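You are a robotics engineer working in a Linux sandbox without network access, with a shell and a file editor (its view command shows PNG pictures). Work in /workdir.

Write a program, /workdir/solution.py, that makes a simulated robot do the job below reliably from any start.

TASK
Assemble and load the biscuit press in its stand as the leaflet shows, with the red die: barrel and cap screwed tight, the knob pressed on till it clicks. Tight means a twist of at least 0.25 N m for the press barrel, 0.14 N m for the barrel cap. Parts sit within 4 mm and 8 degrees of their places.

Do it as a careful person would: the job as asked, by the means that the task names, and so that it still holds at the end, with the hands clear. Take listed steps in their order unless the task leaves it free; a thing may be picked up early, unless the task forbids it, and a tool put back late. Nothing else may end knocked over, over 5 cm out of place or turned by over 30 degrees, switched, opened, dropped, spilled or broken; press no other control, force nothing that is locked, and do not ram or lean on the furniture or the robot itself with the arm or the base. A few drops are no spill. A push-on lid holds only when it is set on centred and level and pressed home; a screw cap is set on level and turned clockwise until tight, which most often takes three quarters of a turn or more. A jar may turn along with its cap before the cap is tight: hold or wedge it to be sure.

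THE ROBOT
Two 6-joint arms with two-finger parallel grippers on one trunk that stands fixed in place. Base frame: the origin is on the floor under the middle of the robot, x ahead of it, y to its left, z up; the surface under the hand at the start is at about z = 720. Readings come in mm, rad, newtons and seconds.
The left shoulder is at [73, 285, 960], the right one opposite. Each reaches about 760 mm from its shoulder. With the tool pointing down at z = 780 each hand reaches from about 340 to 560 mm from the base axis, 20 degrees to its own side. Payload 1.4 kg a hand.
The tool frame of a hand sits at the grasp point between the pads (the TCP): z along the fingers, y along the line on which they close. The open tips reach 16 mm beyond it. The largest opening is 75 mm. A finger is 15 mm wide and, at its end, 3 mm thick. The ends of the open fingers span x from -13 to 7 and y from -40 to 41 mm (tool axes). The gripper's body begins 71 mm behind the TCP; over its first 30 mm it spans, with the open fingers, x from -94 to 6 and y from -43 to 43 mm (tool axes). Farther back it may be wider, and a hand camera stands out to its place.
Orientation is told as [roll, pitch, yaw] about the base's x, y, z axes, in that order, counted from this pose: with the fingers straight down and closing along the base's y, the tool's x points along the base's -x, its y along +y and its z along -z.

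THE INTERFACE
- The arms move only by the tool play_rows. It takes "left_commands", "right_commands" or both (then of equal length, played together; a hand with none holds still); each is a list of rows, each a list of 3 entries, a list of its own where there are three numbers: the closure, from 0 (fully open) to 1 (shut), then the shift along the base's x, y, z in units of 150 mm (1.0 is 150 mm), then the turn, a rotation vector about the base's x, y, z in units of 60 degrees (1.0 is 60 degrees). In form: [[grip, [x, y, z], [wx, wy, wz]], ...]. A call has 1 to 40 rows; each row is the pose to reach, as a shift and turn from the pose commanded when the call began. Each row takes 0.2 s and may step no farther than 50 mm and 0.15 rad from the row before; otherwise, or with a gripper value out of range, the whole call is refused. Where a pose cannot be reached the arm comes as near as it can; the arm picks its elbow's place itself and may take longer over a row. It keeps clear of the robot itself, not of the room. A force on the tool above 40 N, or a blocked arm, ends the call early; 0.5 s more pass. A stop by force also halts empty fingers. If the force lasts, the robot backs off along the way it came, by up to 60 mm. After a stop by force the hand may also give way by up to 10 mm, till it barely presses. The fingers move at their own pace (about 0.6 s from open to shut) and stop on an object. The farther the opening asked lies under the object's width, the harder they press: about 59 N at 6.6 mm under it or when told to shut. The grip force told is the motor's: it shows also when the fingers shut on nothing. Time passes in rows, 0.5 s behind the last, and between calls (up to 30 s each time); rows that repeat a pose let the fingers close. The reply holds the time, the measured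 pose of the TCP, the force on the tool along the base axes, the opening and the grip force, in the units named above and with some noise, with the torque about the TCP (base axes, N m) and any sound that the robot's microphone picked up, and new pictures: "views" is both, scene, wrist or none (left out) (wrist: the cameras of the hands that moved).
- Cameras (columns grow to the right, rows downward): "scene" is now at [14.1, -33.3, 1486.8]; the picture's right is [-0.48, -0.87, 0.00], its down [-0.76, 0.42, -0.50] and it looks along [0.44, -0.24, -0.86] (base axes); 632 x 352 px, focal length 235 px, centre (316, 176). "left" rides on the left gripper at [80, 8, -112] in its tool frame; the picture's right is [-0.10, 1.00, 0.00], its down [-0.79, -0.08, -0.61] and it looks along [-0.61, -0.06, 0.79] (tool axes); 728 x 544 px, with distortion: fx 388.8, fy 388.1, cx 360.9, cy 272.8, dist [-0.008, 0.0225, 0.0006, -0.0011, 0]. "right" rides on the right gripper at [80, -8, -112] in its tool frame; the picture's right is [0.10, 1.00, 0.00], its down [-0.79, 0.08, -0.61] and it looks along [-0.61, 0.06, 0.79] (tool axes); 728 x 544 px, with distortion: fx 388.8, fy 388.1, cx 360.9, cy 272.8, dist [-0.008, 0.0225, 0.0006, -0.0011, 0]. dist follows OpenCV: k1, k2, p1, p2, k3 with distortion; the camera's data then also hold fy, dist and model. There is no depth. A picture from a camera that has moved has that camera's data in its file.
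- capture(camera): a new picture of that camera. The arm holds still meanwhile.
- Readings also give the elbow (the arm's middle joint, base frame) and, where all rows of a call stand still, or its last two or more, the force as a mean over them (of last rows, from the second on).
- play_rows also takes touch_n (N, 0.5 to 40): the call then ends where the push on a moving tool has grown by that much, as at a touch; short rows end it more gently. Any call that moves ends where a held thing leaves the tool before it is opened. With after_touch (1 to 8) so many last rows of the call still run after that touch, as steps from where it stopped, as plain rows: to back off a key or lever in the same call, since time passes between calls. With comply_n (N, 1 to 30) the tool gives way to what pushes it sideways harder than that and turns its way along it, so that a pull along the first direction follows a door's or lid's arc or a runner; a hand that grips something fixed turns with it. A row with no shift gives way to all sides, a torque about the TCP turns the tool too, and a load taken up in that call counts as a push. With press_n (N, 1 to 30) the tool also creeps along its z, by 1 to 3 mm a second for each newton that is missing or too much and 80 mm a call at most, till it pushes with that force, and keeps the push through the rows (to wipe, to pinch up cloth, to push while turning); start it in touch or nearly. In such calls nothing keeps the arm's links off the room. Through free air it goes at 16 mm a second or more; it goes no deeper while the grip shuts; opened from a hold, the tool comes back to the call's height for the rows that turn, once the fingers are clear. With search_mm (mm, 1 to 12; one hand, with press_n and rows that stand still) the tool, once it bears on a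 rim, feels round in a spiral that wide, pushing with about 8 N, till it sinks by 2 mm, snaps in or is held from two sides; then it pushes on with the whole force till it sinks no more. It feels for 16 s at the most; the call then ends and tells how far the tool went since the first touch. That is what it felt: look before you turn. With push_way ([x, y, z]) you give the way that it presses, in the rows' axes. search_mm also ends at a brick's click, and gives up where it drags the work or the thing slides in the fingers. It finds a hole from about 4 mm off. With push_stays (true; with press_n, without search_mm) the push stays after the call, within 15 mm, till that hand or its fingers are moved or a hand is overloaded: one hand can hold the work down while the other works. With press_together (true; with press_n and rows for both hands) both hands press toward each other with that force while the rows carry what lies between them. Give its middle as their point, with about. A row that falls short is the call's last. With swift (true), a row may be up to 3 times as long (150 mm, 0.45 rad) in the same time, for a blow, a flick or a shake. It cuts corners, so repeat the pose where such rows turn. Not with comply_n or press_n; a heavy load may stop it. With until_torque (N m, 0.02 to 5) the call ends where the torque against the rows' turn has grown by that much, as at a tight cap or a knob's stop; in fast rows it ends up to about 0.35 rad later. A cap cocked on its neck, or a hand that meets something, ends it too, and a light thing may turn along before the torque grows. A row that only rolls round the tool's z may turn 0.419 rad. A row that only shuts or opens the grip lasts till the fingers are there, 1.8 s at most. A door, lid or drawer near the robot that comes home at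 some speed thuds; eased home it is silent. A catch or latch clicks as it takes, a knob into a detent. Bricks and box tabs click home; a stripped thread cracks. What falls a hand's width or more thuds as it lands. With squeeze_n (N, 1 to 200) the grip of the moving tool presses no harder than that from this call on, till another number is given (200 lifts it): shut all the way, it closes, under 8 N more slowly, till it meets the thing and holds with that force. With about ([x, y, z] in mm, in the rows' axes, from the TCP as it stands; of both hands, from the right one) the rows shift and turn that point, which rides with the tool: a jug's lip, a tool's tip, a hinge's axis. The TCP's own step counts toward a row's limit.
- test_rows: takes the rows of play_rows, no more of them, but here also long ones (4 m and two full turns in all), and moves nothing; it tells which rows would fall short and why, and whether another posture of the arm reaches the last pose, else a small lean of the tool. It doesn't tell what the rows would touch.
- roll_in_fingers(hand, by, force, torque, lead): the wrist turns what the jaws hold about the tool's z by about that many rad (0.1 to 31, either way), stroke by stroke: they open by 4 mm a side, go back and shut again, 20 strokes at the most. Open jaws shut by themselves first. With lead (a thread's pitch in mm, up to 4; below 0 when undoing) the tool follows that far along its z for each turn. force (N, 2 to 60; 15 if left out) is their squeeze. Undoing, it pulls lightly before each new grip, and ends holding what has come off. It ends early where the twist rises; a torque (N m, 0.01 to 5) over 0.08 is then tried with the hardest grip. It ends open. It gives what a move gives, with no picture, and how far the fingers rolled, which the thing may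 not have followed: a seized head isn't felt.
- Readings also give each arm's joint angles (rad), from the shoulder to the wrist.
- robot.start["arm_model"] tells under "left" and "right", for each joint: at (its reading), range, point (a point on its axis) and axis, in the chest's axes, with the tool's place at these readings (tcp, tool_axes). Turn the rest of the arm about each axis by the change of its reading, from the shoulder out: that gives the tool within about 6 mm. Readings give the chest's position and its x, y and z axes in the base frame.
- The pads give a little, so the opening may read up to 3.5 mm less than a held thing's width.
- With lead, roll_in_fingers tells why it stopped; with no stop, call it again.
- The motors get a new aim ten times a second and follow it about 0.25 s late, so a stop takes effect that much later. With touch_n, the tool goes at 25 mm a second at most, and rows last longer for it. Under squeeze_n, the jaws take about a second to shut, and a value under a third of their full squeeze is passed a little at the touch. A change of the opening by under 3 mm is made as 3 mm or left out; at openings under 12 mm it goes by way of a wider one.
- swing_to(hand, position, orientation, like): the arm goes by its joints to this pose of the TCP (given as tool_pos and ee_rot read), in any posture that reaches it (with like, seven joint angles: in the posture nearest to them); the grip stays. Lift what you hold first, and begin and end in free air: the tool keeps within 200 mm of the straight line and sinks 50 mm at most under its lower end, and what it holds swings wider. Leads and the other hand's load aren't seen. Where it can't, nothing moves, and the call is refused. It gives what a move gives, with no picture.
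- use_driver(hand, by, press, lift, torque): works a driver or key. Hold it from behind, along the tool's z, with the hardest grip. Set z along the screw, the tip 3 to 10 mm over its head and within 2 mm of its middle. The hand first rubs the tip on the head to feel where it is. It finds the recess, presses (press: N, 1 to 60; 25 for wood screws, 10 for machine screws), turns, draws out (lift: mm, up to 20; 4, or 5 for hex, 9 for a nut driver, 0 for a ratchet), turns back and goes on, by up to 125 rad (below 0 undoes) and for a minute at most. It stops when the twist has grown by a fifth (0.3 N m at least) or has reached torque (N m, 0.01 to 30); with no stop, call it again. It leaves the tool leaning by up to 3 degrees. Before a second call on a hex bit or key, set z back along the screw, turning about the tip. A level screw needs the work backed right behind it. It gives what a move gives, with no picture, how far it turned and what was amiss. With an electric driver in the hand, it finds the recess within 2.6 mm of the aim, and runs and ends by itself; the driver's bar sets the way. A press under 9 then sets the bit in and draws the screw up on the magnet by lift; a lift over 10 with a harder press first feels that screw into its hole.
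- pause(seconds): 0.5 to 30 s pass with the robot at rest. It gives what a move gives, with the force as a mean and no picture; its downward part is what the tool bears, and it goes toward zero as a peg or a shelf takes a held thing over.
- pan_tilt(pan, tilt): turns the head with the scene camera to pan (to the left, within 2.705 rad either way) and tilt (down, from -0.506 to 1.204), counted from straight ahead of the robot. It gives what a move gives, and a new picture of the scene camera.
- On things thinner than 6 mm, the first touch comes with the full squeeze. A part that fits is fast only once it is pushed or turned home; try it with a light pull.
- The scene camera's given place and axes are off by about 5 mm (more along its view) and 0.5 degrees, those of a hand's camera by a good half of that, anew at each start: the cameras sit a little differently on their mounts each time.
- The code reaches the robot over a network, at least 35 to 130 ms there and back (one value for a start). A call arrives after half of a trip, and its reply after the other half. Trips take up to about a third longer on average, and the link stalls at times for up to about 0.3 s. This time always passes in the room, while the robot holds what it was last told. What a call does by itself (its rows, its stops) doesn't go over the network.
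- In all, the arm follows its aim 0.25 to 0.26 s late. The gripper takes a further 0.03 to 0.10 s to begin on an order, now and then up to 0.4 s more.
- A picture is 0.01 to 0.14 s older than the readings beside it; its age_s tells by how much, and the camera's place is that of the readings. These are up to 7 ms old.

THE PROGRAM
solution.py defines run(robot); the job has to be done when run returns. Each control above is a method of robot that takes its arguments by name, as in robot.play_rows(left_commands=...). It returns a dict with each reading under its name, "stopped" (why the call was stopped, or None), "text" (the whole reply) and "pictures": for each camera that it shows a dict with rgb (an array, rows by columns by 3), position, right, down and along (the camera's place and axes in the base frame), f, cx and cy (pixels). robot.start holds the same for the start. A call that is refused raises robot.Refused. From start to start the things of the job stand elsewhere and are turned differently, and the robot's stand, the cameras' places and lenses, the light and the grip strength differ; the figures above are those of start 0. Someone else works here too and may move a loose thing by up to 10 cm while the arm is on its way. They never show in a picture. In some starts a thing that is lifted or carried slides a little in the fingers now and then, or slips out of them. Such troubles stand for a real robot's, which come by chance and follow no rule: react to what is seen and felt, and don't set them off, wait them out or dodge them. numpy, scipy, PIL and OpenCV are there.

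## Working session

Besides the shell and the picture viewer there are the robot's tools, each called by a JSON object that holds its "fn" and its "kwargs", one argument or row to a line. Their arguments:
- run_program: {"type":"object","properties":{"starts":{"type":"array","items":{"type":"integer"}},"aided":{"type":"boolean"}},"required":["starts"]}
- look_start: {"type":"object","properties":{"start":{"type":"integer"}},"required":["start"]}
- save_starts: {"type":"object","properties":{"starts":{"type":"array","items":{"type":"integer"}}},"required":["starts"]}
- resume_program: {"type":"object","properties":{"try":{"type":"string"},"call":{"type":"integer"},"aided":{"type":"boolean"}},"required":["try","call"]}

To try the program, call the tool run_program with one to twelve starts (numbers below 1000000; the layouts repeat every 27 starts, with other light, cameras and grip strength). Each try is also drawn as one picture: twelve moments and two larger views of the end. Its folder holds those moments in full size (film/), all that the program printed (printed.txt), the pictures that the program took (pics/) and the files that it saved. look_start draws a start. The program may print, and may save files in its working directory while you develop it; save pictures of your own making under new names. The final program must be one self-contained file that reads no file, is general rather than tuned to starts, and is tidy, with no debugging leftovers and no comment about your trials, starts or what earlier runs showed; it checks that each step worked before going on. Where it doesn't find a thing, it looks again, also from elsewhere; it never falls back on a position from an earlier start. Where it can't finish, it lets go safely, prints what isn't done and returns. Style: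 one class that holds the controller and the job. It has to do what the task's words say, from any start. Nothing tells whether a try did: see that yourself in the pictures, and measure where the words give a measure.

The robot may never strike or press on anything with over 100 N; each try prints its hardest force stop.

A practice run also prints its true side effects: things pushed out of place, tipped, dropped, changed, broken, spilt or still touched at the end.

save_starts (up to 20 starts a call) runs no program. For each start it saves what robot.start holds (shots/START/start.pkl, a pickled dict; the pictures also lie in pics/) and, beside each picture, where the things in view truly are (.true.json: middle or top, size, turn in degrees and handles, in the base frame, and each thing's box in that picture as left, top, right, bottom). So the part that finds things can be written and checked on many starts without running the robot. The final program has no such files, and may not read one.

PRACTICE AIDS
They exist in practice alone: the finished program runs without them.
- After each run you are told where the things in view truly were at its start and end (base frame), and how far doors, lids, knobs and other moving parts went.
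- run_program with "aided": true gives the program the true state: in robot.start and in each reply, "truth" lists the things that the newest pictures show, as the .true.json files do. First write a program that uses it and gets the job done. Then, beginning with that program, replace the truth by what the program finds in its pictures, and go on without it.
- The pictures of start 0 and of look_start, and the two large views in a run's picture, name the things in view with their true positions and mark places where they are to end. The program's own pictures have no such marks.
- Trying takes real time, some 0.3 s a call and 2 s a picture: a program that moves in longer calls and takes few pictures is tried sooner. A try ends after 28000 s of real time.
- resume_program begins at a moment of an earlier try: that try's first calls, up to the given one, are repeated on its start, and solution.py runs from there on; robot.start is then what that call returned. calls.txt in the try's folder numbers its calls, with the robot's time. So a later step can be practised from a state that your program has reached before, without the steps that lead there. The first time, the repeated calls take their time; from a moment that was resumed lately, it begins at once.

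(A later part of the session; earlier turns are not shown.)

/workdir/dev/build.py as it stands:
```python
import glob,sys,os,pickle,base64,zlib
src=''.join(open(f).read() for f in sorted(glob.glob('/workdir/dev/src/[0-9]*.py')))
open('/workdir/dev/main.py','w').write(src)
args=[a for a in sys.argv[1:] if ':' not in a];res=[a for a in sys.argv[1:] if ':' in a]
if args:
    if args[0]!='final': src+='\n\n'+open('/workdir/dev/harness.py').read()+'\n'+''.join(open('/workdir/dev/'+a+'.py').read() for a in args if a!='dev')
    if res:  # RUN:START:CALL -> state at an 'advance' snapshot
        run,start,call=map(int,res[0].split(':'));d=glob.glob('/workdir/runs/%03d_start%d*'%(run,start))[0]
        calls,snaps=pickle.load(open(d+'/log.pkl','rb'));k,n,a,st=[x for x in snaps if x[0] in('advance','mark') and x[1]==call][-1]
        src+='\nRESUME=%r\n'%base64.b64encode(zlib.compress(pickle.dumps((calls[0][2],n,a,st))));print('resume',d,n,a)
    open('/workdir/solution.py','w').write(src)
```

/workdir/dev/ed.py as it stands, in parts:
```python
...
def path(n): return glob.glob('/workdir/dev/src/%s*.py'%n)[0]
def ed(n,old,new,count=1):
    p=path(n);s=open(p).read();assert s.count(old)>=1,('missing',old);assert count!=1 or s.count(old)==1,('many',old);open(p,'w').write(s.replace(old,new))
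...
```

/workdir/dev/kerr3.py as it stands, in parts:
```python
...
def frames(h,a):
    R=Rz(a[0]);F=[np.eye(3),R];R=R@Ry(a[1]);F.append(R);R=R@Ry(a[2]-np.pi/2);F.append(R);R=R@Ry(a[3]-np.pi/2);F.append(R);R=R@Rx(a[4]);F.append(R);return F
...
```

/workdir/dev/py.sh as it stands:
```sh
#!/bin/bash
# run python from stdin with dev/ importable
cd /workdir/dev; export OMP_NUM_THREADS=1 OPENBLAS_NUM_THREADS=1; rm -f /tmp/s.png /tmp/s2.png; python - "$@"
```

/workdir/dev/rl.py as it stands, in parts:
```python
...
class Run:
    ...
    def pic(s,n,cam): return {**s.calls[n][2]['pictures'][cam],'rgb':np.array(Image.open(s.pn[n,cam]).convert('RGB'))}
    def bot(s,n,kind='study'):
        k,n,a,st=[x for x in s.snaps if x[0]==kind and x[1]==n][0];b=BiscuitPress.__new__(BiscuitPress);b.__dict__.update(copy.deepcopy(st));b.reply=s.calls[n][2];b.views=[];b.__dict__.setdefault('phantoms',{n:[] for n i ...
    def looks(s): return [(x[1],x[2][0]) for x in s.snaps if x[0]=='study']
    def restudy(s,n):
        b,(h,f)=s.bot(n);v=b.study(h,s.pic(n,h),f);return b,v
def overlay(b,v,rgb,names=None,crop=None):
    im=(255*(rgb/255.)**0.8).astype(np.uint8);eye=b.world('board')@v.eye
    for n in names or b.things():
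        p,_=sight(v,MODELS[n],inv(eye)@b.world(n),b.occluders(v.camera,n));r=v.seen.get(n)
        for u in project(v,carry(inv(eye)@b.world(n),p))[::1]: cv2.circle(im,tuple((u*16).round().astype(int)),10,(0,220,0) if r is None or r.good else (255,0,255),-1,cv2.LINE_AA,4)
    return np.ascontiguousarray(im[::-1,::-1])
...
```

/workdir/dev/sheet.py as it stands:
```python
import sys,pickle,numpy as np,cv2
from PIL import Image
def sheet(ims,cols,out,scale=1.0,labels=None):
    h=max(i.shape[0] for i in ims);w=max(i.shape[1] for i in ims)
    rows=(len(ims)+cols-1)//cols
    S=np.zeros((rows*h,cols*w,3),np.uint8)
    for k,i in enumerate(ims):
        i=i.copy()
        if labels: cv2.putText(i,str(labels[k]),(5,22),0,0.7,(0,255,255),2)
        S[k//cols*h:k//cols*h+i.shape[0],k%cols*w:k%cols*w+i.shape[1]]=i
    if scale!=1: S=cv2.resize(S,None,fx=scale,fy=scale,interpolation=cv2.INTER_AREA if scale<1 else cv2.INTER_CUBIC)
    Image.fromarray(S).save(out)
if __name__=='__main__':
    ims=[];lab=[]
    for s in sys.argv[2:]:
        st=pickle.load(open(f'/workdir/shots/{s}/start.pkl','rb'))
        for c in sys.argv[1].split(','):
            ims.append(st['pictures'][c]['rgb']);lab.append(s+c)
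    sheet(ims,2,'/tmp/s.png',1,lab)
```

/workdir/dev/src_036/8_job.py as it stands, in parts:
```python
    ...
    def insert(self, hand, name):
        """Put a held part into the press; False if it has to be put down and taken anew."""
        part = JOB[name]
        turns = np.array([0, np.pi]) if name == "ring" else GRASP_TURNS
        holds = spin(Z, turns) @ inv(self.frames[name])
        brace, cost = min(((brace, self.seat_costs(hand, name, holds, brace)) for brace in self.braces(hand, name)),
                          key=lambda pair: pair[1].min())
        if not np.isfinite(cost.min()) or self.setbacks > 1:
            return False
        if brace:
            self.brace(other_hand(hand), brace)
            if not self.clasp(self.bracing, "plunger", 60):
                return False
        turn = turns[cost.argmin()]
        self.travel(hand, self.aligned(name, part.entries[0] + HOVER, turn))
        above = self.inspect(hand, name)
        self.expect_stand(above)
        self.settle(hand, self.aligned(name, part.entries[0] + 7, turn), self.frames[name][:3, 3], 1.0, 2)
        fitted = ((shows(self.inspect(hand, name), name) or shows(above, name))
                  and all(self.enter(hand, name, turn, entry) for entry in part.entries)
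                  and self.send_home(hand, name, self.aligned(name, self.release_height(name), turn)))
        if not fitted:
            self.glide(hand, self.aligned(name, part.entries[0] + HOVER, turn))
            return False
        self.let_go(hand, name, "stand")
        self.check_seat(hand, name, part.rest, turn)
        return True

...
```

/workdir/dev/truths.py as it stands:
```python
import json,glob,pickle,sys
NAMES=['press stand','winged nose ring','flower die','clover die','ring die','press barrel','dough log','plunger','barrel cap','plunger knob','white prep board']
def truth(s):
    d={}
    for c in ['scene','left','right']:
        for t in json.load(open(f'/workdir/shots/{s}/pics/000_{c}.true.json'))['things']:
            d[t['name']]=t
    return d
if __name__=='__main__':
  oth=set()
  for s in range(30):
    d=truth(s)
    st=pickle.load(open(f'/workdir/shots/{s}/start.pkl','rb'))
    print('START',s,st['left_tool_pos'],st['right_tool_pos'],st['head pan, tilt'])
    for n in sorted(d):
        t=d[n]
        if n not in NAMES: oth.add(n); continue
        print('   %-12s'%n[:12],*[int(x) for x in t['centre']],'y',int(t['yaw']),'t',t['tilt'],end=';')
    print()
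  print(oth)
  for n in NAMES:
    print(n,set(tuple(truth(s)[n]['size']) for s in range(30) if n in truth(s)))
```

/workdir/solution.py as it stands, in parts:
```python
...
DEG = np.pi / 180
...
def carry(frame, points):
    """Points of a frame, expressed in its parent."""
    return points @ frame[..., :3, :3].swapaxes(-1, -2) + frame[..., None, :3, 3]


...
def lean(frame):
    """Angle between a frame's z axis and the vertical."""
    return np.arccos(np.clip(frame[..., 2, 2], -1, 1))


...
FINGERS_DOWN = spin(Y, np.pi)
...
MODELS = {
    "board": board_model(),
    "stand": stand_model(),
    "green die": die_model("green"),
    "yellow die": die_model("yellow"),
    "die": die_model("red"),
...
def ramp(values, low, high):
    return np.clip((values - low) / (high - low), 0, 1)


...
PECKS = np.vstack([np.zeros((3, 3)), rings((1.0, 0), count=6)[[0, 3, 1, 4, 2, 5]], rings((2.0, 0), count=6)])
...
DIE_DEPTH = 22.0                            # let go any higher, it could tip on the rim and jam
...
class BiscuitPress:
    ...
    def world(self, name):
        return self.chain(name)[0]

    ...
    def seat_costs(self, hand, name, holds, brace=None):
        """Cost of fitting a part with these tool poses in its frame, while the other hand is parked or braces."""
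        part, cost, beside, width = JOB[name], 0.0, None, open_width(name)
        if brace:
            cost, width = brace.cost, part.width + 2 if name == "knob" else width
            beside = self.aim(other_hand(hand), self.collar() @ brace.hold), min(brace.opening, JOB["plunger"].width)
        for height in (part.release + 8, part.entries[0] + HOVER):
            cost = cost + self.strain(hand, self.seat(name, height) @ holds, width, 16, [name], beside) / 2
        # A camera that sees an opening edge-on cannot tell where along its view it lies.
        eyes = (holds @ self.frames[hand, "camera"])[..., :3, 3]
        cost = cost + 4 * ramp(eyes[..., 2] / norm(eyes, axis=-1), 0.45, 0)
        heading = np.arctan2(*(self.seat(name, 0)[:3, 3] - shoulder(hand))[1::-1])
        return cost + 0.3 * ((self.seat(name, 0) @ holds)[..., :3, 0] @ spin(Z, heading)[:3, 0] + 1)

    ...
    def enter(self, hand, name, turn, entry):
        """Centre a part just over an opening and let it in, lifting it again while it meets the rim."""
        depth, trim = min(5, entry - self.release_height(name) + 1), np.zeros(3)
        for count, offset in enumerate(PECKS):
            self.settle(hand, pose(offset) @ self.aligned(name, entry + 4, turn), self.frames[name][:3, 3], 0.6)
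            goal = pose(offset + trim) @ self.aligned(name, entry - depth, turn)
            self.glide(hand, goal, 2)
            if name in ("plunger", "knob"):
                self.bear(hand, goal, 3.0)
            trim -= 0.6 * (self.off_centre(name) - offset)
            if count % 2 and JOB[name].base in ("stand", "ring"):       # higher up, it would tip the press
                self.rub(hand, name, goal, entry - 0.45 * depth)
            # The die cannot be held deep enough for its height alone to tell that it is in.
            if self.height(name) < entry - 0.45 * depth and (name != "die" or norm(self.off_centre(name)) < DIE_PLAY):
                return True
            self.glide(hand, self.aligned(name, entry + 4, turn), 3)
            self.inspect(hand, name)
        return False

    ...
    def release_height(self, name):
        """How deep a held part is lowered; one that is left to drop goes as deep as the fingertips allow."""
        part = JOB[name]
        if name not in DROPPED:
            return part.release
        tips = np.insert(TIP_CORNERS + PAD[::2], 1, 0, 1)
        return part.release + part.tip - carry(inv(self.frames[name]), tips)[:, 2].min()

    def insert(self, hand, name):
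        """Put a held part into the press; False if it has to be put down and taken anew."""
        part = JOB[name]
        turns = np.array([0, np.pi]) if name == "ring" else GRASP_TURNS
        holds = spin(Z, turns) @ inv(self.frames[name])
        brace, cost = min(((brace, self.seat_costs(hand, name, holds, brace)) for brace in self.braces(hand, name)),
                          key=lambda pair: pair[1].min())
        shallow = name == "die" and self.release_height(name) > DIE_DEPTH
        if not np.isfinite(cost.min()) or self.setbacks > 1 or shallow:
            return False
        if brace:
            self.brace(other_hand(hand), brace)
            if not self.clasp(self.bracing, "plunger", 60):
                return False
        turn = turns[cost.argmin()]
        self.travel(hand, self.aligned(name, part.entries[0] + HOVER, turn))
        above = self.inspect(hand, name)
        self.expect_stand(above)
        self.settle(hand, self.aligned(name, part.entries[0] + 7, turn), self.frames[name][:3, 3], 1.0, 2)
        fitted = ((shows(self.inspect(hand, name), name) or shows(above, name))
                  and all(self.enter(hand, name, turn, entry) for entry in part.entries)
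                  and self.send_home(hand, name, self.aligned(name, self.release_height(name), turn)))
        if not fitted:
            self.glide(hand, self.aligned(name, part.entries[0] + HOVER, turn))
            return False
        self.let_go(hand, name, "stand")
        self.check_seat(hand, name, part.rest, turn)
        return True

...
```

```bash
cd /workdir; for s in 69 42 15 58; do echo "== $s"; grep -E "TAKE|RELEASE|STOP|in_place die|(pick|enter \w+|rub|locate|set_down \w+) die" runs/047_start$s/out.txt | cut -c1-150; done; python dev/build.py final
```

```text
== 69
#58 t149 pick die R{hand=left cost=2.74 spots=()}
TAKE w 47.0 47.0 rel 20.4 tilt 6 di[313 239 762 y8 t22]
   #88 rub die x3 23.4 -> 23.8 (22.8) st[398 63 744 y-116 t0] di[397 60 776 y-95 t7]
#102 t254 enter left die 3.40 24.30 -> True 97.8s
RELEASE w 46.8 rel 47.2 h 22.4 [ 0.4  -0.26  0.  ] ri[397 63 758 y64 t0] di[398 63 774 y-94 t6]
   in_place die True xy [0.3 1.9] h 6.8 lean 0.4 st[398 63 744 y-116 t0] di[398 62 754 y-94 t0]
== 42
#53 t145 pick die R{hand=left cost=2.43 spots=()}
TAKE w 46.2 46.2 rel 18.2 tilt 4 di[308 240 760 y10 t19]
   #80 rub die x3 24.9 -> 24.6 (23.5) st[398 63 744 y-116 t0] di[396 60 776 y-76 t4]
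   #94 rub die x3 25.8 -> 25.2 (23.5) st[398 63 744 y-116 t0] di[398 58 776 y-75 t1]
   #109 rub die x3 25.6 -> 25.2 (23.5) st[398 64 744 y-116 t0] di[393 62 775 y-75 t2]
   #123 rub die x3 25.3 -> 25.2 (23.5) st[398 64 744 y-116 t0] di[397 62 775 y-76 t2]
   #140 rub die x3 24.3 -> 25.3 (23.5) st[398 64 744 y-116 t0] di[397 61 776 y-75 t0]
   #157 rub die x3 26.4 -> 25.8 (23.5) st[398 64 744 y-116 t0] di[399 65 775 y-76 t1]
   #169 rub die x3 25.1 -> 25.0 (23.5) st[398 64 744 y-116 t0] di[395 61 775 y-75 t0]
#178 t451 enter left die 3.67 24.30 -> False 442.8s
#179 t453 set_down left die
RELEASE w 46.2 rel 10.3 h -14.8 [-38.14 332.26  -0.  ] ri[397 64 758 y-117 t0] di[373 397 735 y130 t2]
#188 t476 pick die R{hand=left cost=1.60 spots=()}
TAKE w 46.5 46.5 rel 19.3 tilt 7 di[370 397 763 y130 t0]
#206 t514 enter left die 1.57 24.30 -> True 4.5s
RELEASE w 46.5 rel 45.5 h 20.7 [-0.01  0.78  0.  ] ri[397 64 758 y-117 t0] di[398 65 772 y54 t0]
   in_place die True xy [0.3 0.7] h 3.3 lean 0.3 st[398 64 744 y-116 t0] di[398 65 754 y54 t0]
== 15
#55 t139 pick die R{hand=left cost=2.39 spots=()}
TAKE w 46.4 46.4 rel 18.1 tilt 6 di[310 239 760 y9 t20]
   #87 rub die x3 24.1 -> 23.6 (23.1) st[398 63 744 y-116 t0] di[395 61 775 y-77 t6]
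#94 t235 enter left die 3.67 24.30 -> True 87.5s
RELEASE w 46.2 rel 47.5 h 22.8 [0.71 0.34 0.  ] ri[398 63 758 y-116 t0] di[400 65 775 y-76 t6]
   in_place die True xy [0.4 1.8] h 6.3 lean 0.4 st[398 63 744 y-116 t0] di[398 62 754 y-73 t0]
== 58
#53 t140 pick die R{hand=left cost=2.98 spots=()}
RELEASE w 0.0 rel 48.3 h -18.4 [156.84 119.58  -0.  ] ri[385 0 758 y-90 t0] di[568 112 729 y54 t13]
#65 t163 pick die R{hand=left cost=3.28 spots=()}
#67 t166 locate die
#72 t176 pick die R{hand=left cost=3.98 spots=()}
TAKE w 46.1 46.1 rel 20.0 tilt 17 di[567 113 752 y58 t13]
#92 t217 enter left die 3.93 24.30 -> True 12.2s
RELEASE w 46.1 rel 45.4 h 20.6 [ 0.19 -0.31  0.  ] ri[385 0 758 y-90 t0] di[386 -1 771 y12 t1]
   in_place die True xy [0.2 0.2] h 3.7 lean 0.3 st[385 0 744 y-90 t0] di[384 1 754 y10 t0]
```

```bash
cd /workdir; cd dev; ./py.sh <<'E'
from rl import *
for s,lo,hi in ((15,55,100),(69,58,104),(42,53,100)):
    r=Run(47,s);print('==',s)
    for n,h in r.looks():
        if lo<=n<=hi:
            b,_=r.bot(n,'studied');T={x['name']:x for x in r.calls[n][2]['truth']};t=T.get('flower die')
            f=b.frames['die'];w=b.world('die')
            print(n,b.parents['die'],'centre',carry(w,MODELS['die'].centre[None])[0],'lean %.0f'%(lean(w)/DEG),'axis',w[:3,2].round(2).tolist(),'| true',t and (t['centre'],t['tilt']),'| tool lean %.0f'%(lean(b.world(h)@FINGERS_DOWN)/DEG), ('rel %.1f in tool %s'%(b.release_height('die'),carry(f,MODELS['die'].centre[None])[0]) if b.parents['die']==h else ''))
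r=Run(47,15);ns=[n for n,h in r.looks() if 55<=n<=94][:8]
ims=[]
for n in ns:
    b,(h,eye)=r.bot(n,'studied');b0,v=r.restudy(n);v.eye=eye
    ims.append(np.ascontiguousarray(overlay(b,v,r.pic(n,h)['rgb'],['die'])[170:450,220:560]))
sheet(ims,4,'/tmp/s.png',1.3,ns)
E
grep -A45 "pick die" ../runs/047_start15/out.txt | grep look | cut -c1-150
```

```text
== 15
55 board centre [306.8 249.7 732.4] lean 22 axis [-0.38, -0.0, 0.93] | true ([314.0, 240.0, 733.0], 22) | tool lean 7 
57 board centre [307.5 249.4 729.7] lean 20 axis [-0.35, -0.01, 0.94] | true ([314.0, 240.0, 733.0], 22) | tool lean 7 
59 board centre [307.6 249.7 729.9] lean 21 axis [-0.36, -0.03, 0.93] | true ([314.0, 240.0, 733.0], 22) | tool lean 6 
61 board centre [307.7 249.8 730.2] lean 21 axis [-0.36, -0.03, 0.93] | true ([314.0, 240.0, 733.0], 22) | tool lean 6 
67 left centre [304.8 249.7 756.7] lean 22 axis [-0.37, -0.02, 0.93] | true ([310.0, 239.0, 760.0], 20) | tool lean 6 rel 18.1 in tool [-0.4 -0.3 19.3]
69 left centre [395.9  79.2 807.3] lean 3 axis [-0.0, 0.05, 1.0] | true ([399.0, 65.0, 810.0], 2) | tool lean 15 rel 21.4 in tool [ 2.6 -0.  17.1]
72 left centre [393.3  76.4 780.8] lean 1 axis [0.01, 0.01, 1.0] | true ([396.0, 62.0, 782.0], 5) | tool lean 18 rel 22.7 in tool [ 2.9  0.  16.1]
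79 left centre [394.9  76.2 782. ] lean 0 axis [0.01, 0.0, 1.0] | true ([397.0, 62.0, 783.0], 6) | tool lean 19 rel 23.0 in tool [ 3.1  0.  15.8]
89 left centre [393.2  76.8 775.6] lean 1 axis [0.02, -0.01, 1.0] | true ([396.0, 62.0, 777.0], 7) | tool lean 20 rel 22.5 in tool [ 3.  -0.  16.2]
99 stand centre [395.7  78.4 756.5] lean 0 axis [0.01, 0.0, 1.0] | true ([398.0, 62.0, 754.0], 0) | tool lean 20 
== 69
58 board centre [308.  246.7 729.8] lean 22 axis [-0.38, -0.04, 0.92] | true ([314.0, 240.0, 733.0], 22) | tool lean 7 
60 board centre [307.5 248.4 730.3] lean 21 axis [-0.35, -0.06, 0.93] | true ([314.0, 240.0, 733.0], 22) | tool lean 8 
62 board centre [307.3 248.8 730.4] lean 20 axis [-0.34, -0.07, 0.94] | true ([314.0, 240.0, 733.0], 22) | tool lean 7 
64 board centre [307.1 249.  730.4] lean 21 axis [-0.34, -0.07, 0.94] | true ([314.0, 240.0, 733.0], 22) | tool lean 6 
69 left centre [306.  249.  760.2] lean 24 axis [-0.4, -0.09, 0.91] | true ([313.0, 239.0, 762.0], 22) | tool lean 6 rel 20.4 in tool [-3.2 -0.6 16.3]
71 left centre [398.2  77.7 805.4] lean 2 axis [-0.0, 0.04, 1.0] | true ([400.0, 64.0, 808.0], 5) | tool lean 19 rel 20.6 in tool [-2.4 -0.  16.6]
74 left centre [394.   76.3 782.1] lean 1 axis [0.0, 0.02, 1.0] | true ([396.0, 62.0, 784.0], 7) | tool lean 21 rel 22.0 in tool [-1.9  0.1 15.5]
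80 left centre [394.6  76.7 781. ] lean 0 axis [0.01, 0.0, 1.0] | true ([397.0, 62.0, 782.0], 7) | tool lean 22 rel 22.7 in tool [-1.5  0.1 14.8]
90 left centre [394.1  76.  778.4] lean 0 axis [0.01, -0.0, 1.0] | true ([396.0, 62.0, 779.0], 8) | tool lean 22 rel 22.8 in tool [-1.6  0.2 14.7]
97 left centre [395.   79.9 775.7] lean 1 axis [0.02, -0.02, 1.0] | true ([397.0, 66.0, 777.0], 8) | tool lean 22 rel 21.9 in tool [-2.   0.1 15.5]
== 42
53 board centre [306.2 247.8 732.6] lean 22 axis [-0.38, -0.0, 0.92] | true ([314.0, 240.0, 733.0], 22) | tool lean 7 
55 board centre [306.5 247.3 730.2] lean 19 axis [-0.33, 0.01, 0.95] | true ([314.0, 240.0, 733.0], 22) | tool lean 7 
57 board centre [306.9 247.4 730. ] lean 19 axis [-0.33, 0.0, 0.94] | true ([314.0, 240.0, 733.0], 22) | tool lean 4 
59 board centre [307.  247.6 730. ] lean 19 axis [-0.32, -0.0, 0.95] | true ([314.0, 240.0, 733.0], 22) | tool lean 4 
64 left centre [302.5 247.2 756.1] lean 19 axis [-0.32, -0.01, 0.95] | true ([308.0, 240.0, 760.0], 19) | tool lean 4 rel 18.2 in tool [ 0.7 -0.4 19.4]
66 left centre [398.2  78.  809.3] lean 2 axis [-0.0, 0.04, 1.0] | true ([401.0, 66.0, 811.0], 1) | tool lean 14 rel 21.6 in tool [ 3.4  0.1 16.9]
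68 left centre [394.9  75.6 782.9] lean 2 axis [0.01, 0.04, 1.0] | true ([398.0, 63.0, 783.0], 2) | tool lean 17 rel 23.4 in tool [ 4.   0.1 15.6]
75 left centre [394.9  74.8 780. ] lean 1 axis [0.01, 0.01, 1.0] | true ([398.0, 62.0, 780.0], 4) | tool lean 19 rel 23.9 in tool [ 4.1  0.2 15.3]
82 left centre [391.6  75.8 776. ] lean 1 axis [0.01, -0.01, 1.0] | true ([395.0, 63.0, 777.0], 4) | tool lean 20 rel 23.1 in tool [ 3.8  0.1 16. ]
89 left centre [395.4  77.9 779.7] lean 1 axis [0.02, -0.01, 1.0] | true ([398.0, 64.0, 779.0], 4) | tool lean 20 rel 24.9 in tool [ 6.1  1.3 14.7]
96 left centre [393.3  74.  778.2] lean 1 axis [0.02, 0.01, 1.0] | true ([396.0, 62.0, 778.0], 2) | tool lean 19 rel 24.4 in tool [ 4.2  0.2 14.8]
   #57 look left stand:0.73/1 board:0.95/2 green:0.96/8 die:0.93/1 barrel:0.71/19 ring:0.77/1
   #59 look left stand:0.65/2 board:0.90/4 green:0.95/1 die:0.92/6 barrel:0.57/1 ring:0.67/0
   #61 look left stand:0.55/1 board:0.80/4 green:0.86/1 die:0.76/4 barrel:0.77/1 ring:0.77/0
   #67 look left stand:0.65/1 board:0.95/1 green:0.95/1 yellow:0.88/0 die:0.87/4 barrel:0.69/0 ring:0.69/1
   #69 look left stand:0.62/5 board:1.00/6 die:0.90/16 knob:0.76/3 ring:0.61/1
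   #72 look left stand:0.62/2 board:1.00/2 die:0.93/1 knob:0.68/1 ring:0.71/2
   #79 look left stand:0.58/6 board:1.00/3 die:0.95/0 knob:0.66/1 ring:0.71/2
   #89 look left stand:0.62/4 board:1.00/0 die:0.99/0 knob:0.68/1 ring:0.66/2
   #99 look left stand:0.55/6 board:1.00/1 die:0.40/8 knob:0.77/1 ring:0.59/3
```

View /tmp/s.png

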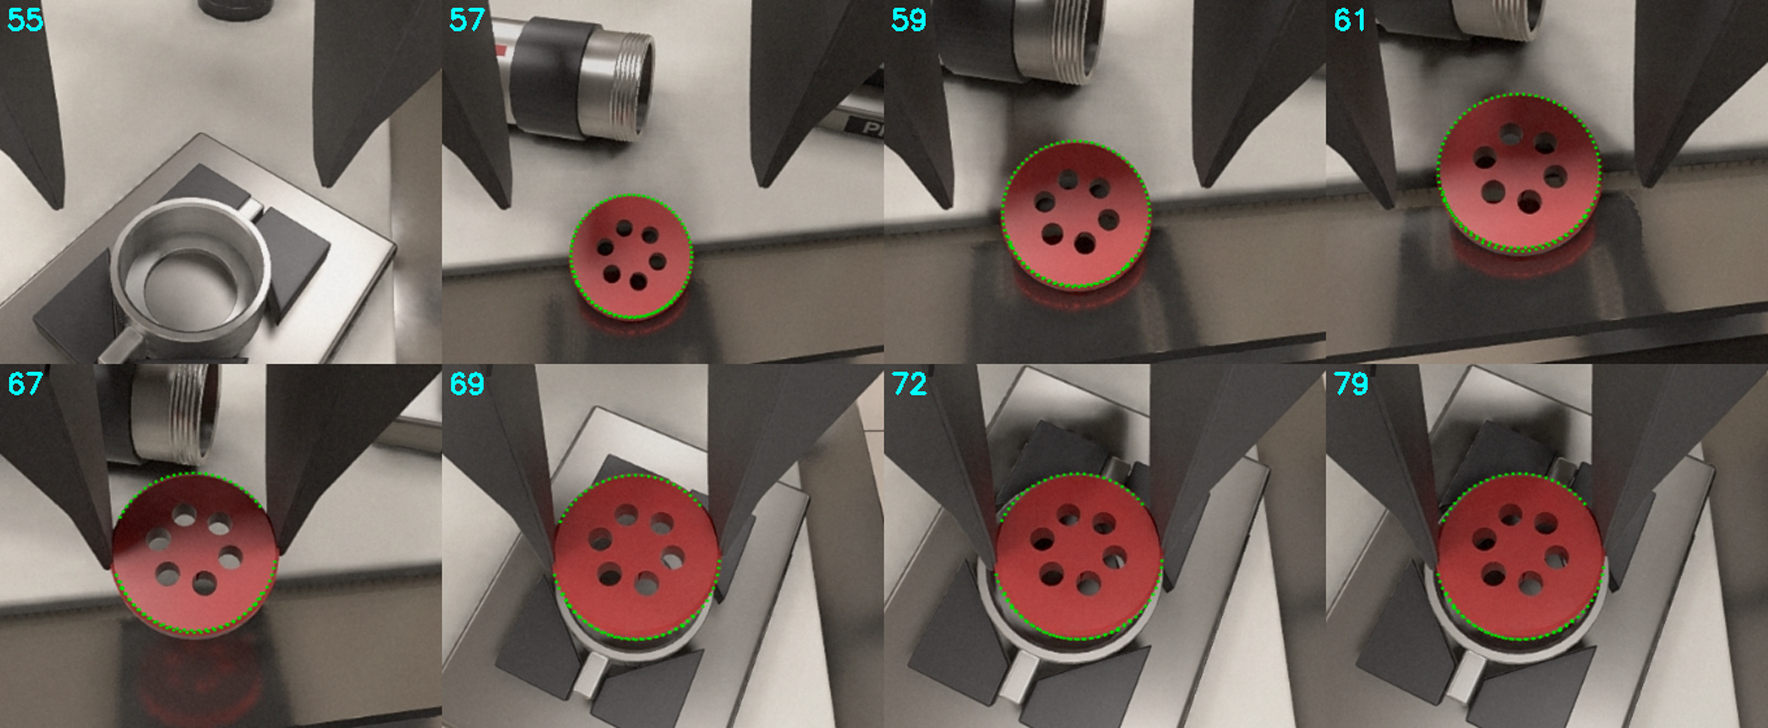

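```bash
cd /workdir/dev; ./py.sh <<'E'
import sys;sys.path.insert(0,'/workdir/dev')
from ed import *
ed(8,'''        shallow = name == "die" and self.release_height(name) > DIE_DEPTH
        if not np.isfinite(cost.min()) or self.setbacks > 1 or shallow:
''','''        if not np.isfinite(cost.min()) or self.setbacks > 1:
''')
ed(8,'''        for count, offset in enumerate(PECKS):
''','''        for count, offset in enumerate(PECKS):
            if name == "die" and self.release_height(name) > DIE_DEPTH:
                break
''')
ed(7,'''        # A camera that sees an opening edge-on cannot tell where along its view it lies.
        eyes = (holds @ self.frames[hand, "camera"])[..., :3, 3]
        cost = cost + 4 * ramp(eyes[..., 2] / norm(eyes, axis=-1), 0.45, 0)
''','''        # Edge-on, a camera cannot tell where along its view an opening lies, nor face-on how the die leans.
        eyes = (holds @ self.frames[hand, "camera"])[..., :3, 3]
        steepness = eyes[..., 2] / norm(eyes, axis=-1)
        cost = cost + 4 * ramp(steepness, 0.45, 0) + 5 * ramp(steepness, 0.86, 0.95) * (name == "die")
''')
E
cd ..; python dev/build.py x_die
```

```text
(no output)
```

{"fn": "run_program", "kwargs": {
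  "starts": [69,42,15,58,62,31],
  "aided": true
}}

```text
start 69: the program ran to its end; ended at 229 s after 88 calls; force stops 0; side effects: none; picture: runs/048_start69/film.png
truly, at the start (base frame, mm): press stand middle [398.0, 63.0, 744.0], turned -116.0 degrees; winged nose ring middle [356.0, 408.0, 742.0], turned 40.0 degrees; flower die middle [315.0, 240.0, 733.0], turned 8.0 degrees; dough log middle [534.0, 197.0, 765.0], turned 58.0 degrees; plunger middle [548.0, -227.0, 758.0], turned 52.0 degrees; press barrel middle [401.0, 270.0, 757.0], turned 82.0 degrees; barrel cap middle [420.0, -184.0, 739.0], turned 139.0 degrees; plunger knob middle [563.0, 29.0, 744.0], turned -32.0 degrees; sugared doughnut middle [478.0, -419.0, 888.0]; clover die middle [469.0, 420.0, 734.0], turned -91.0 degrees; ring die middle [548.0, 393.0, 734.0], turned -91.0 degrees; sugared doughnut middle [570.0, -421.0, 888.0]; white prep board middle [457.0, 155.0, 725.0], turned -91.0 degrees; cooking apple middle [421.0, -374.0, 666.0], turned -8.0 degrees; doughnut tray middle [525.0, -480.0, 878.0], turned -90.0 degrees
truly, at the end (base frame, mm): press stand middle [398.0, 63.0, 744.0], turned -116.0 degrees; winged nose ring middle [398.0, 63.0, 758.0], turned -117.0 degrees; flower die middle [399.0, 63.0, 754.0], turned 115.0 degrees; dough log middle [534.0, 197.0, 765.0], turned 58.0 degrees; plunger middle [548.0, -227.0, 758.0], turned 52.0 degrees; press barrel middle [402.0, 270.0, 757.0], turned -19.0 degrees; barrel cap middle [420.0, -184.0, 739.0], turned 139.0 degrees; plunger knob middle [563.0, 29.0, 744.0], turned -32.0 degrees; white prep board middle [457.0, 155.0, 725.0], turned -91.0 degrees; sugared doughnut middle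 [478.0, -419.0, 888.0]; sugared doughnut middle [480.0, -538.0, 888.0]; doughnut tray middle [525.0, -480.0, 878.0], turned -90.0 degrees; sugared doughnut middle [570.0, -421.0, 888.0]; sugared doughnut middle [571.0, -538.0, 888.0]; cooking apple middle [421.0, -374.0, 666.0], turned -8.0 degrees; cooking apple middle [429.0, -467.0, 666.0], turned -29.0 degrees
Looking for the ring again.
done

start 42: the program ran to its end; ended at 263 s after 106 calls; force stops 0; side effects: none; picture: runs/048_start42/film.png
truly, at the start (base frame, mm): press stand middle [398.0, 63.0, 744.0], turned -116.0 degrees; winged nose ring middle [356.0, 408.0, 742.0], turned 40.0 degrees; flower die middle [315.0, 240.0, 733.0], turned 8.0 degrees; dough log middle [534.0, 197.0, 765.0], turned 58.0 degrees; plunger middle [548.0, -227.0, 758.0], turned 52.0 degrees; press barrel middle [401.0, 270.0, 757.0], turned 82.0 degrees; barrel cap middle [420.0, -184.0, 739.0], turned 139.0 degrees; plunger knob middle [563.0, 29.0, 744.0], turned -32.0 degrees; white prep board middle [457.0, 155.0, 725.0], turned -91.0 degrees; clover die middle [469.0, 420.0, 734.0], turned -91.0 degrees; ring die middle [548.0, 393.0, 734.0], turned -91.0 degrees; cooking apple middle [421.0, -374.0, 666.0], turned -8.0 degrees; sugared doughnut middle [570.0, -421.0, 888.0]; doughnut tray middle [525.0, -480.0, 878.0], turned -90.0 degrees; biscuit press leaflet middle [805.0, 275.0, 1005.0], turned -93.0 degrees; cooking apple middle [535.0, -367.0, 666.0], turned 2.0 degrees
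truly, at the end (base frame, mm): press stand middle [398.0, 63.0, 744.0], turned -116.0 degrees; winged nose ring middle [398.0, 63.0, 758.0], turned -117.0 degrees; flower die middle [399.0, 63.0, 754.0], turned 108.0 degrees; dough log middle [534.0, 197.0, 765.0], turned 58.0 degrees; plunger middle [548.0, -227.0, 758.0], turned 52.0 degrees; press barrel middle [402.0, 270.0, 757.0], turned -19.0 degrees; barrel cap middle [420.0, -184.0, 739.0], turned 139.0 degrees; plunger knob middle [563.0, 29.0, 744.0], turned -32.0 degrees; white prep board middle [457.0, 155.0, 725.0], turned -91.0 degrees; sugared doughnut middle [478.0, -419.0, 888.0]; sugared doughnut middle [480.0, -538.0, 888.0]; doughnut tray middle [525.0, -480.0, 878.0], turned -90.0 degrees; sugared doughnut middle [570.0, -421.0, 888.0]; sugared doughnut middle [571.0, -538.0, 888.0]; cooking apple middle [421.0, -374.0, 666.0], turned -8.0 degrees; cooking apple middle [429.0, -467.0, 666.0], turned -29.0 degrees
done

start 15: the program ran to its end; ended at 191 s after 77 calls; force stops 0; side effects: none; picture: runs/048_start15/film.png
truly, at the start (base frame, mm): press stand middle [398.0, 63.0, 744.0], turned -116.0 degrees; winged nose ring middle [356.0, 408.0, 742.0], turned 40.0 degrees; flower die middle [315.0, 240.0, 733.0], turned 8.0 degrees; dough log middle [534.0, 197.0, 765.0], turned 58.0 degrees; plunger middle [548.0, -227.0, 758.0], turned 52.0 degrees; press barrel middle [401.0, 270.0, 757.0], turned 82.0 degrees; barrel cap middle [420.0, -184.0, 739.0], turned 139.0 degrees; plunger knob middle [563.0, 29.0, 744.0], turned -32.0 degrees; white prep board middle [457.0, 155.0, 725.0], turned -91.0 degrees; sugared doughnut middle [478.0, -419.0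, 888.0]; sugared doughnut middle [570.0, -421.0, 888.0]; clover die middle [469.0, 420.0, 734.0], turned -91.0 degrees; doughnut tray middle [525.0, -480.0, 878.0], turned -90.0 degrees; ring die middle [548.0, 393.0, 734.0], turned -91.0 degrees; cooking apple middle [421.0, -374.0, 666.0], turned -8.0 degrees; sugared doughnut middle [480.0, -538.0, 888.0]
truly, at the end (base frame, mm): press stand middle [398.0, 63.0, 744.0], turned -116.0 degrees; winged nose ring middle [398.0, 63.0, 758.0], turned -116.0 degrees; flower die middle [399.0, 64.0, 754.0], turned -73.0 degrees; dough log middle [534.0, 197.0, 765.0], turned 58.0 degrees; plunger middle [548.0, -227.0, 758.0], turned 52.0 degrees; press barrel middle [401.0, 270.0, 757.0], turned -19.0 degrees; barrel cap middle [420.0, -184.0, 739.0], turned 139.0 degrees; plunger knob middle [563.0, 29.0, 744.0], turned -32.0 degrees; white prep board middle [457.0, 155.0, 725.0], turned -91.0 degrees; sugared doughnut middle [478.0, -419.0, 888.0]; sugared doughnut middle [480.0, -538.0, 888.0]; doughnut tray middle [525.0, -480.0, 878.0], turned -90.0 degrees; sugared doughnut middle [570.0, -421.0, 888.0]; sugared doughnut middle [571.0, -538.0, 888.0]; cooking apple middle [421.0, -374.0, 666.0], turned -8.0 degrees; cooking apple middle [429.0, -467.0, 666.0], turned -29.0 degrees
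done

start 58: the program ran to its end; ended at 222 s after 102 calls; force stops 0; side effects: none; picture: runs/048_start58/film.png
truly, at the start (base frame, mm): press stand middle [385.0, 0.0, 744.0], turned -90.0 degrees; winged nose ring middle [422.0, 153.0, 742.0], turned -97.0 degrees; flower die middle [548.0, 116.0, 734.0], turned 52.0 degrees; dough log middle [503.0, -80.0, 765.0], turned -6.0 degrees; plunger middle [245.0, -185.0, 758.0], turned -9.0 degrees; press barrel middle [302.0, 323.0, 757.0], turned -153.0 degrees; barrel cap middle [520.0, -164.0, 739.0], turned -60.0 degrees; plunger knob middle [400.0, -305.0, 744.0], turned 48.0 degrees; white prep board middle [405.0, 0.0, 725.0], turned -90.0 degrees; clover die middle [410.0, 265.0, 734.0], turned -90.0 degrees; ring die middle [490.0, 240.0, 734.0], turned -90.0 degrees; pasta roller crank middle [753.0, -245.0, 928.0], turned to -0.0 degrees (shut 0.0, open 360.0); cooking apple middle [371.0, -524.0, 666.0], turned -8.0 degrees
truly, at the end (base frame, mm): press stand middle [385.0, 0.0, 744.0], turned -90.0 degrees; winged nose ring middle [385.0, 0.0, 758.0], turned -91.0 degrees; flower die middle [385.0, -1.0, 754.0], turned 11.0 degrees; dough log middle [503.0, -80.0, 765.0], turned -6.0 degrees; plunger middle [244.0, -185.0, 758.0], turned -9.0 degrees; press barrel middle [302.0, 323.0, 757.0], turned -64.0 degrees; barrel cap middle [520.0, -164.0, 739.0], turned -60.0 degrees; plunger knob middle [400.0, -305.0, 744.0], turned 48.0 degrees; white prep board middle [405.0, 0.0, 725.0], turned -90.0 degrees; sugared doughnut middle [428.0, -569.0, 888.0]; ring die middle [490.0, 240.0, 734.0], turned -90.0 degrees; clover die middle [410.0, 265.0, 734.0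], turned -90.0 degrees; sugared doughnut middle [520.0, -571.0, 888.0]; doughnut tray middle [475.0, -630.0, 878.0], turned -90.0 degrees; sugared doughnut middle [430.0, -688.0, 888.0]; cooking apple middle [371.0, -524.0, 666.0], turned -8.0 degrees
truly, parts that move: pasta roller crank turns from 0 (shut) to 360 (open) degrees: -0 at the start, -0 to -0 on the way, -0 at the end
Looking for the die again.
done

start 62: the program ran to its end; ended at 231 s after 92 calls; force stops 0; side effects: none; picture: runs/048_start62/film.png
truly, at the start (base frame, mm): press stand middle [369.0, 11.0, 744.0], turned -163.0 degrees; winged nose ring middle [366.0, 254.0, 742.0], turned 13.0 degrees; flower die middle [305.0, 160.0, 732.0], turned 155.0 degrees; dough log middle [518.0, 27.0, 765.0], turned 73.0 degrees; plunger middle [464.0, -298.0, 763.0], turned -101.0 degrees; press barrel middle [589.0, 55.0, 757.0], turned 6.0 degrees; barrel cap middle [387.0, -221.0, 739.0], turned -172.0 degrees; plunger knob middle [471.0, -124.0, 744.0], turned 84.0 degrees; white prep board middle [455.0, 0.0, 725.0], turned -90.0 degrees; clover die middle [460.0, 265.0, 734.0], turned -90.0 degrees; sugared doughnut middle [478.0, -569.0, 888.0]; ring die middle [540.0, 240.0, 734.0], turned -90.0 degrees; cooking apple middle [421.0, -524.0, 666.0], turned -8.0 degrees; pasta roller crank middle [803.0, -245.0, 928.0], turned to -0.0 degrees (shut 0.0, open 360.0)
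truly, at the end (base frame, mm): press stand middle [369.0, 11.0, 744.0], turned -163.0 degrees; winged nose ring middle [369.0, 11.0, 758.0], turned 18.0 degrees; flower die middle [370.0, 12.0, 754.0], turned 39.0 degrees; dough log middle [518.0, 27.0, 765.0], turned 73.0 degrees; plunger middle [464.0, -298.0, 763.0], turned -101.0 degrees; press barrel middle [586.0, 90.0, 757.0], turned 95.0 degrees; barrel cap middle [387.0, -221.0, 739.0], turned -172.0 degrees; plunger knob middle [471.0, -124.0, 744.0], turned 84.0 degrees; white prep board middle [455.0, 0.0, 725.0], turned -90.0 degrees; clover die middle [460.0, 265.0, 734.0], turned -90.0 degrees; ring die middle [540.0, 240.0, 734.0], turned -90.0 degrees
truly, parts that move: pasta roller crank turns from 0 (shut) to 360 (open) degrees: -0 at the start, -0 to -0 on the way, -0 at the end
Looking for the barrel again.
done

start 31: the program ran to its end; ended at 201 s after 88 calls; force stops 0; side effects: none; picture: runs/048_start31/film.png
truly, at the start (base frame, mm): press stand middle [385.0, 0.0, 744.0], turned -90.0 degrees; winged nose ring middle [422.0, 153.0, 742.0], turned -97.0 degrees; flower die middle [548.0, 116.0, 734.0], turned 52.0 degrees; dough log middle [503.0, -80.0, 765.0], turned -6.0 degrees; plunger middle [245.0, -185.0, 758.0], turned -9.0 degrees; press barrel middle [302.0, 323.0, 757.0], turned -153.0 degrees; barrel cap middle [520.0, -164.0, 739.0], turned -60.0 degrees; plunger knob middle [400.0, -305.0, 744.0], turned 48.0 degrees; white prep board middle [405.0, 0.0, 725.0], turned -90.0 degrees; clover die middle [410.0, 265.0, 734.0], turned -90.0 degrees; ring die middle [490.0, 240.0, 734.0], turned -90.0 degrees; sugared doughnut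 middle [428.0, -569.0, 888.0]
truly, at the end (base frame, mm): press stand middle [385.0, 0.0, 744.0], turned -90.0 degrees; winged nose ring middle [385.0, 0.0, 758.0], turned -90.0 degrees; flower die middle [386.0, -1.0, 754.0], turned 11.0 degrees; dough log middle [503.0, -80.0, 765.0], turned -6.0 degrees; plunger middle [244.0, -185.0, 758.0], turned -9.0 degrees; press barrel middle [302.0, 322.0, 757.0], turned -63.0 degrees; barrel cap middle [520.0, -164.0, 739.0], turned -60.0 degrees; plunger knob middle [400.0, -305.0, 744.0], turned 48.0 degrees; white prep board middle [405.0, 0.0, 725.0], turned -90.0 degrees; sugared doughnut middle [428.0, -569.0, 888.0]; clover die middle [410.0, 265.0, 734.0], turned -90.0 degrees; sugared doughnut middle [520.0, -571.0, 888.0]; doughnut tray middle [475.0, -630.0, 878.0], turned -90.0 degrees; sugared doughnut middle [430.0, -688.0, 888.0]; dough scraper middle [755.0, 37.0, 871.0], turned -77.0 degrees; cooking apple middle [371.0, -524.0, 666.0], turned -8.0 degrees
Looking for the ring again.
done
```

```bash
cd /workdir; for s in 69 42 15 58 62 31; do echo "== $s"; grep -E "TAKE|RELEASE|STOP|in_place die|(pick|enter \w+|rub|locate|set_down \w+) die" runs/048_start$s/out.txt | cut -c1-150; done; python dev/build.py final
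```

```text
== 69
#62 t174 pick die R{hand=left cost=5.23 spots=()}
TAKE w 46.2 46.2 rel 18.6 tilt 16 di[312 239 761 y11 t23]
#83 t222 enter left die 0.79 24.30 -> True 11.6s
RELEASE w 46.2 rel 44.0 h 18.8 [ 1.   -1.12  0.  ] ri[398 63 758 y-117 t0] di[399 63 769 y115 t0]
   in_place die True xy [ 0. -0.] h 5.2 lean 0.2 st[398 63 744 y-116 t0] di[399 63 754 y115 t0]
== 42
#50 t137 pick die R{hand=left cost=5.07 spots=()}
TAKE w 46.2 46.2 rel 22.1 tilt 23 di[311 238 760 y9 t22]
#68 t180 enter left die 3.67 24.30 -> False 0.0s
#69 t182 set_down left die
RELEASE w 46.2 rel 6.7 h -15.4 [-36.31 334.52  -0.  ] ri[398 63 758 y-117 t0] di[373 399 736 y-86 t1]
#78 t200 pick die R{hand=left cost=1.61 spots=()}
TAKE w 46.5 46.5 rel 19.7 tilt 8 di[372 399 762 y-86 t0]
#101 t258 enter left die 1.57 24.30 -> True 12.7s
RELEASE w 46.5 rel 46.0 h 21.3 [ 1.44 -0.86  0.  ] ri[398 63 758 y-117 t0] di[399 63 772 y108 t0]
   in_place die True xy [0.5 0.6] h 5.1 lean 0.4 st[398 63 744 y-116 t0] di[399 63 754 y108 t0]
== 15
#51 t139 pick die R{hand=left cost=5.01 spots=()}
TAKE w 46.4 46.4 rel 20.2 tilt 21 di[311 239 762 y9 t22]
#72 t186 enter left die 3.67 24.30 -> True 6.8s
RELEASE w 46.4 rel 47.7 h 22.9 [ 0.95 -1.03  0.  ] ri[398 63 758 y-116 t0] di[399 63 773 y-76 t1]
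   in_place die True xy [0.5 1. ] h 3.9 lean 0.3 st[398 63 744 y-116 t0] di[399 64 754 y-73 t0]
== 58
#56 t140 pick die R{hand=left cost=3.17 spots=()}
RELEASE w 15.4 rel 68.1 h -16.2 [158.21 119.97  -0.  ] ri[385 0 758 y-90 t0] di[564 113 730 y53 t14]
#69 t162 pick die R{hand=left cost=4.66 spots=()}
#71 t164 locate die
#76 t173 pick die R{hand=left cost=5.04 spots=()}
TAKE w 46.1 46.1 rel 21.0 tilt 16 di[564 114 753 y58 t14]
#97 t216 enter left die 3.93 24.30 -> True 12.0s
RELEASE w 46.1 rel 46.6 h 21.8 [ 0.49 -0.41  0.  ] ri[385 0 758 y-90 t0] di[385 -1 772 y11 t1]
   in_place die True xy [-0.1 -0.2] h 4.6 lean 0.4 st[385 0 744 y-90 t0] di[385 -1 754 y11 t0]
== 62
#68 t177 pick die R{hand=right cost=2.06 spots=()}
TAKE w 46.4 46.4 rel 19.7 tilt 5 di[304 158 755 y155 t18]
#87 t225 enter right die 3.93 24.30 -> True 6.7s
RELEASE w 46.4 rel 45.2 h 20.6 [1.5 1.  0. ] ri[369 11 758 y18 t0] di[371 12 771 y39 t0]
   in_place die True xy [ 0.5 -0.2] h 5.2 lean 0.3 st[369 11 744 y-163 t0] di[370 12 754 y39 t0]
== 31
#63 t158 pick die R{hand=left cost=3.27 spots=()}
TAKE w 46.1 46.1 rel 20.3 tilt 13 di[551 117 755 y57 t21]
#83 t196 enter left die 3.93 24.30 -> True 9.7s
RELEASE w 46.1 rel 45.8 h 20.8 [ 0.13 -0.15  0.  ] ri[385 0 758 y-90 t0] di[386 -1 771 y11 t3]
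   in_place die True xy [0.2 0.1] h 5.0 lean 0.3 st[385 0 744 y-90 t0] di[386 -1 754 y11 t0]
```

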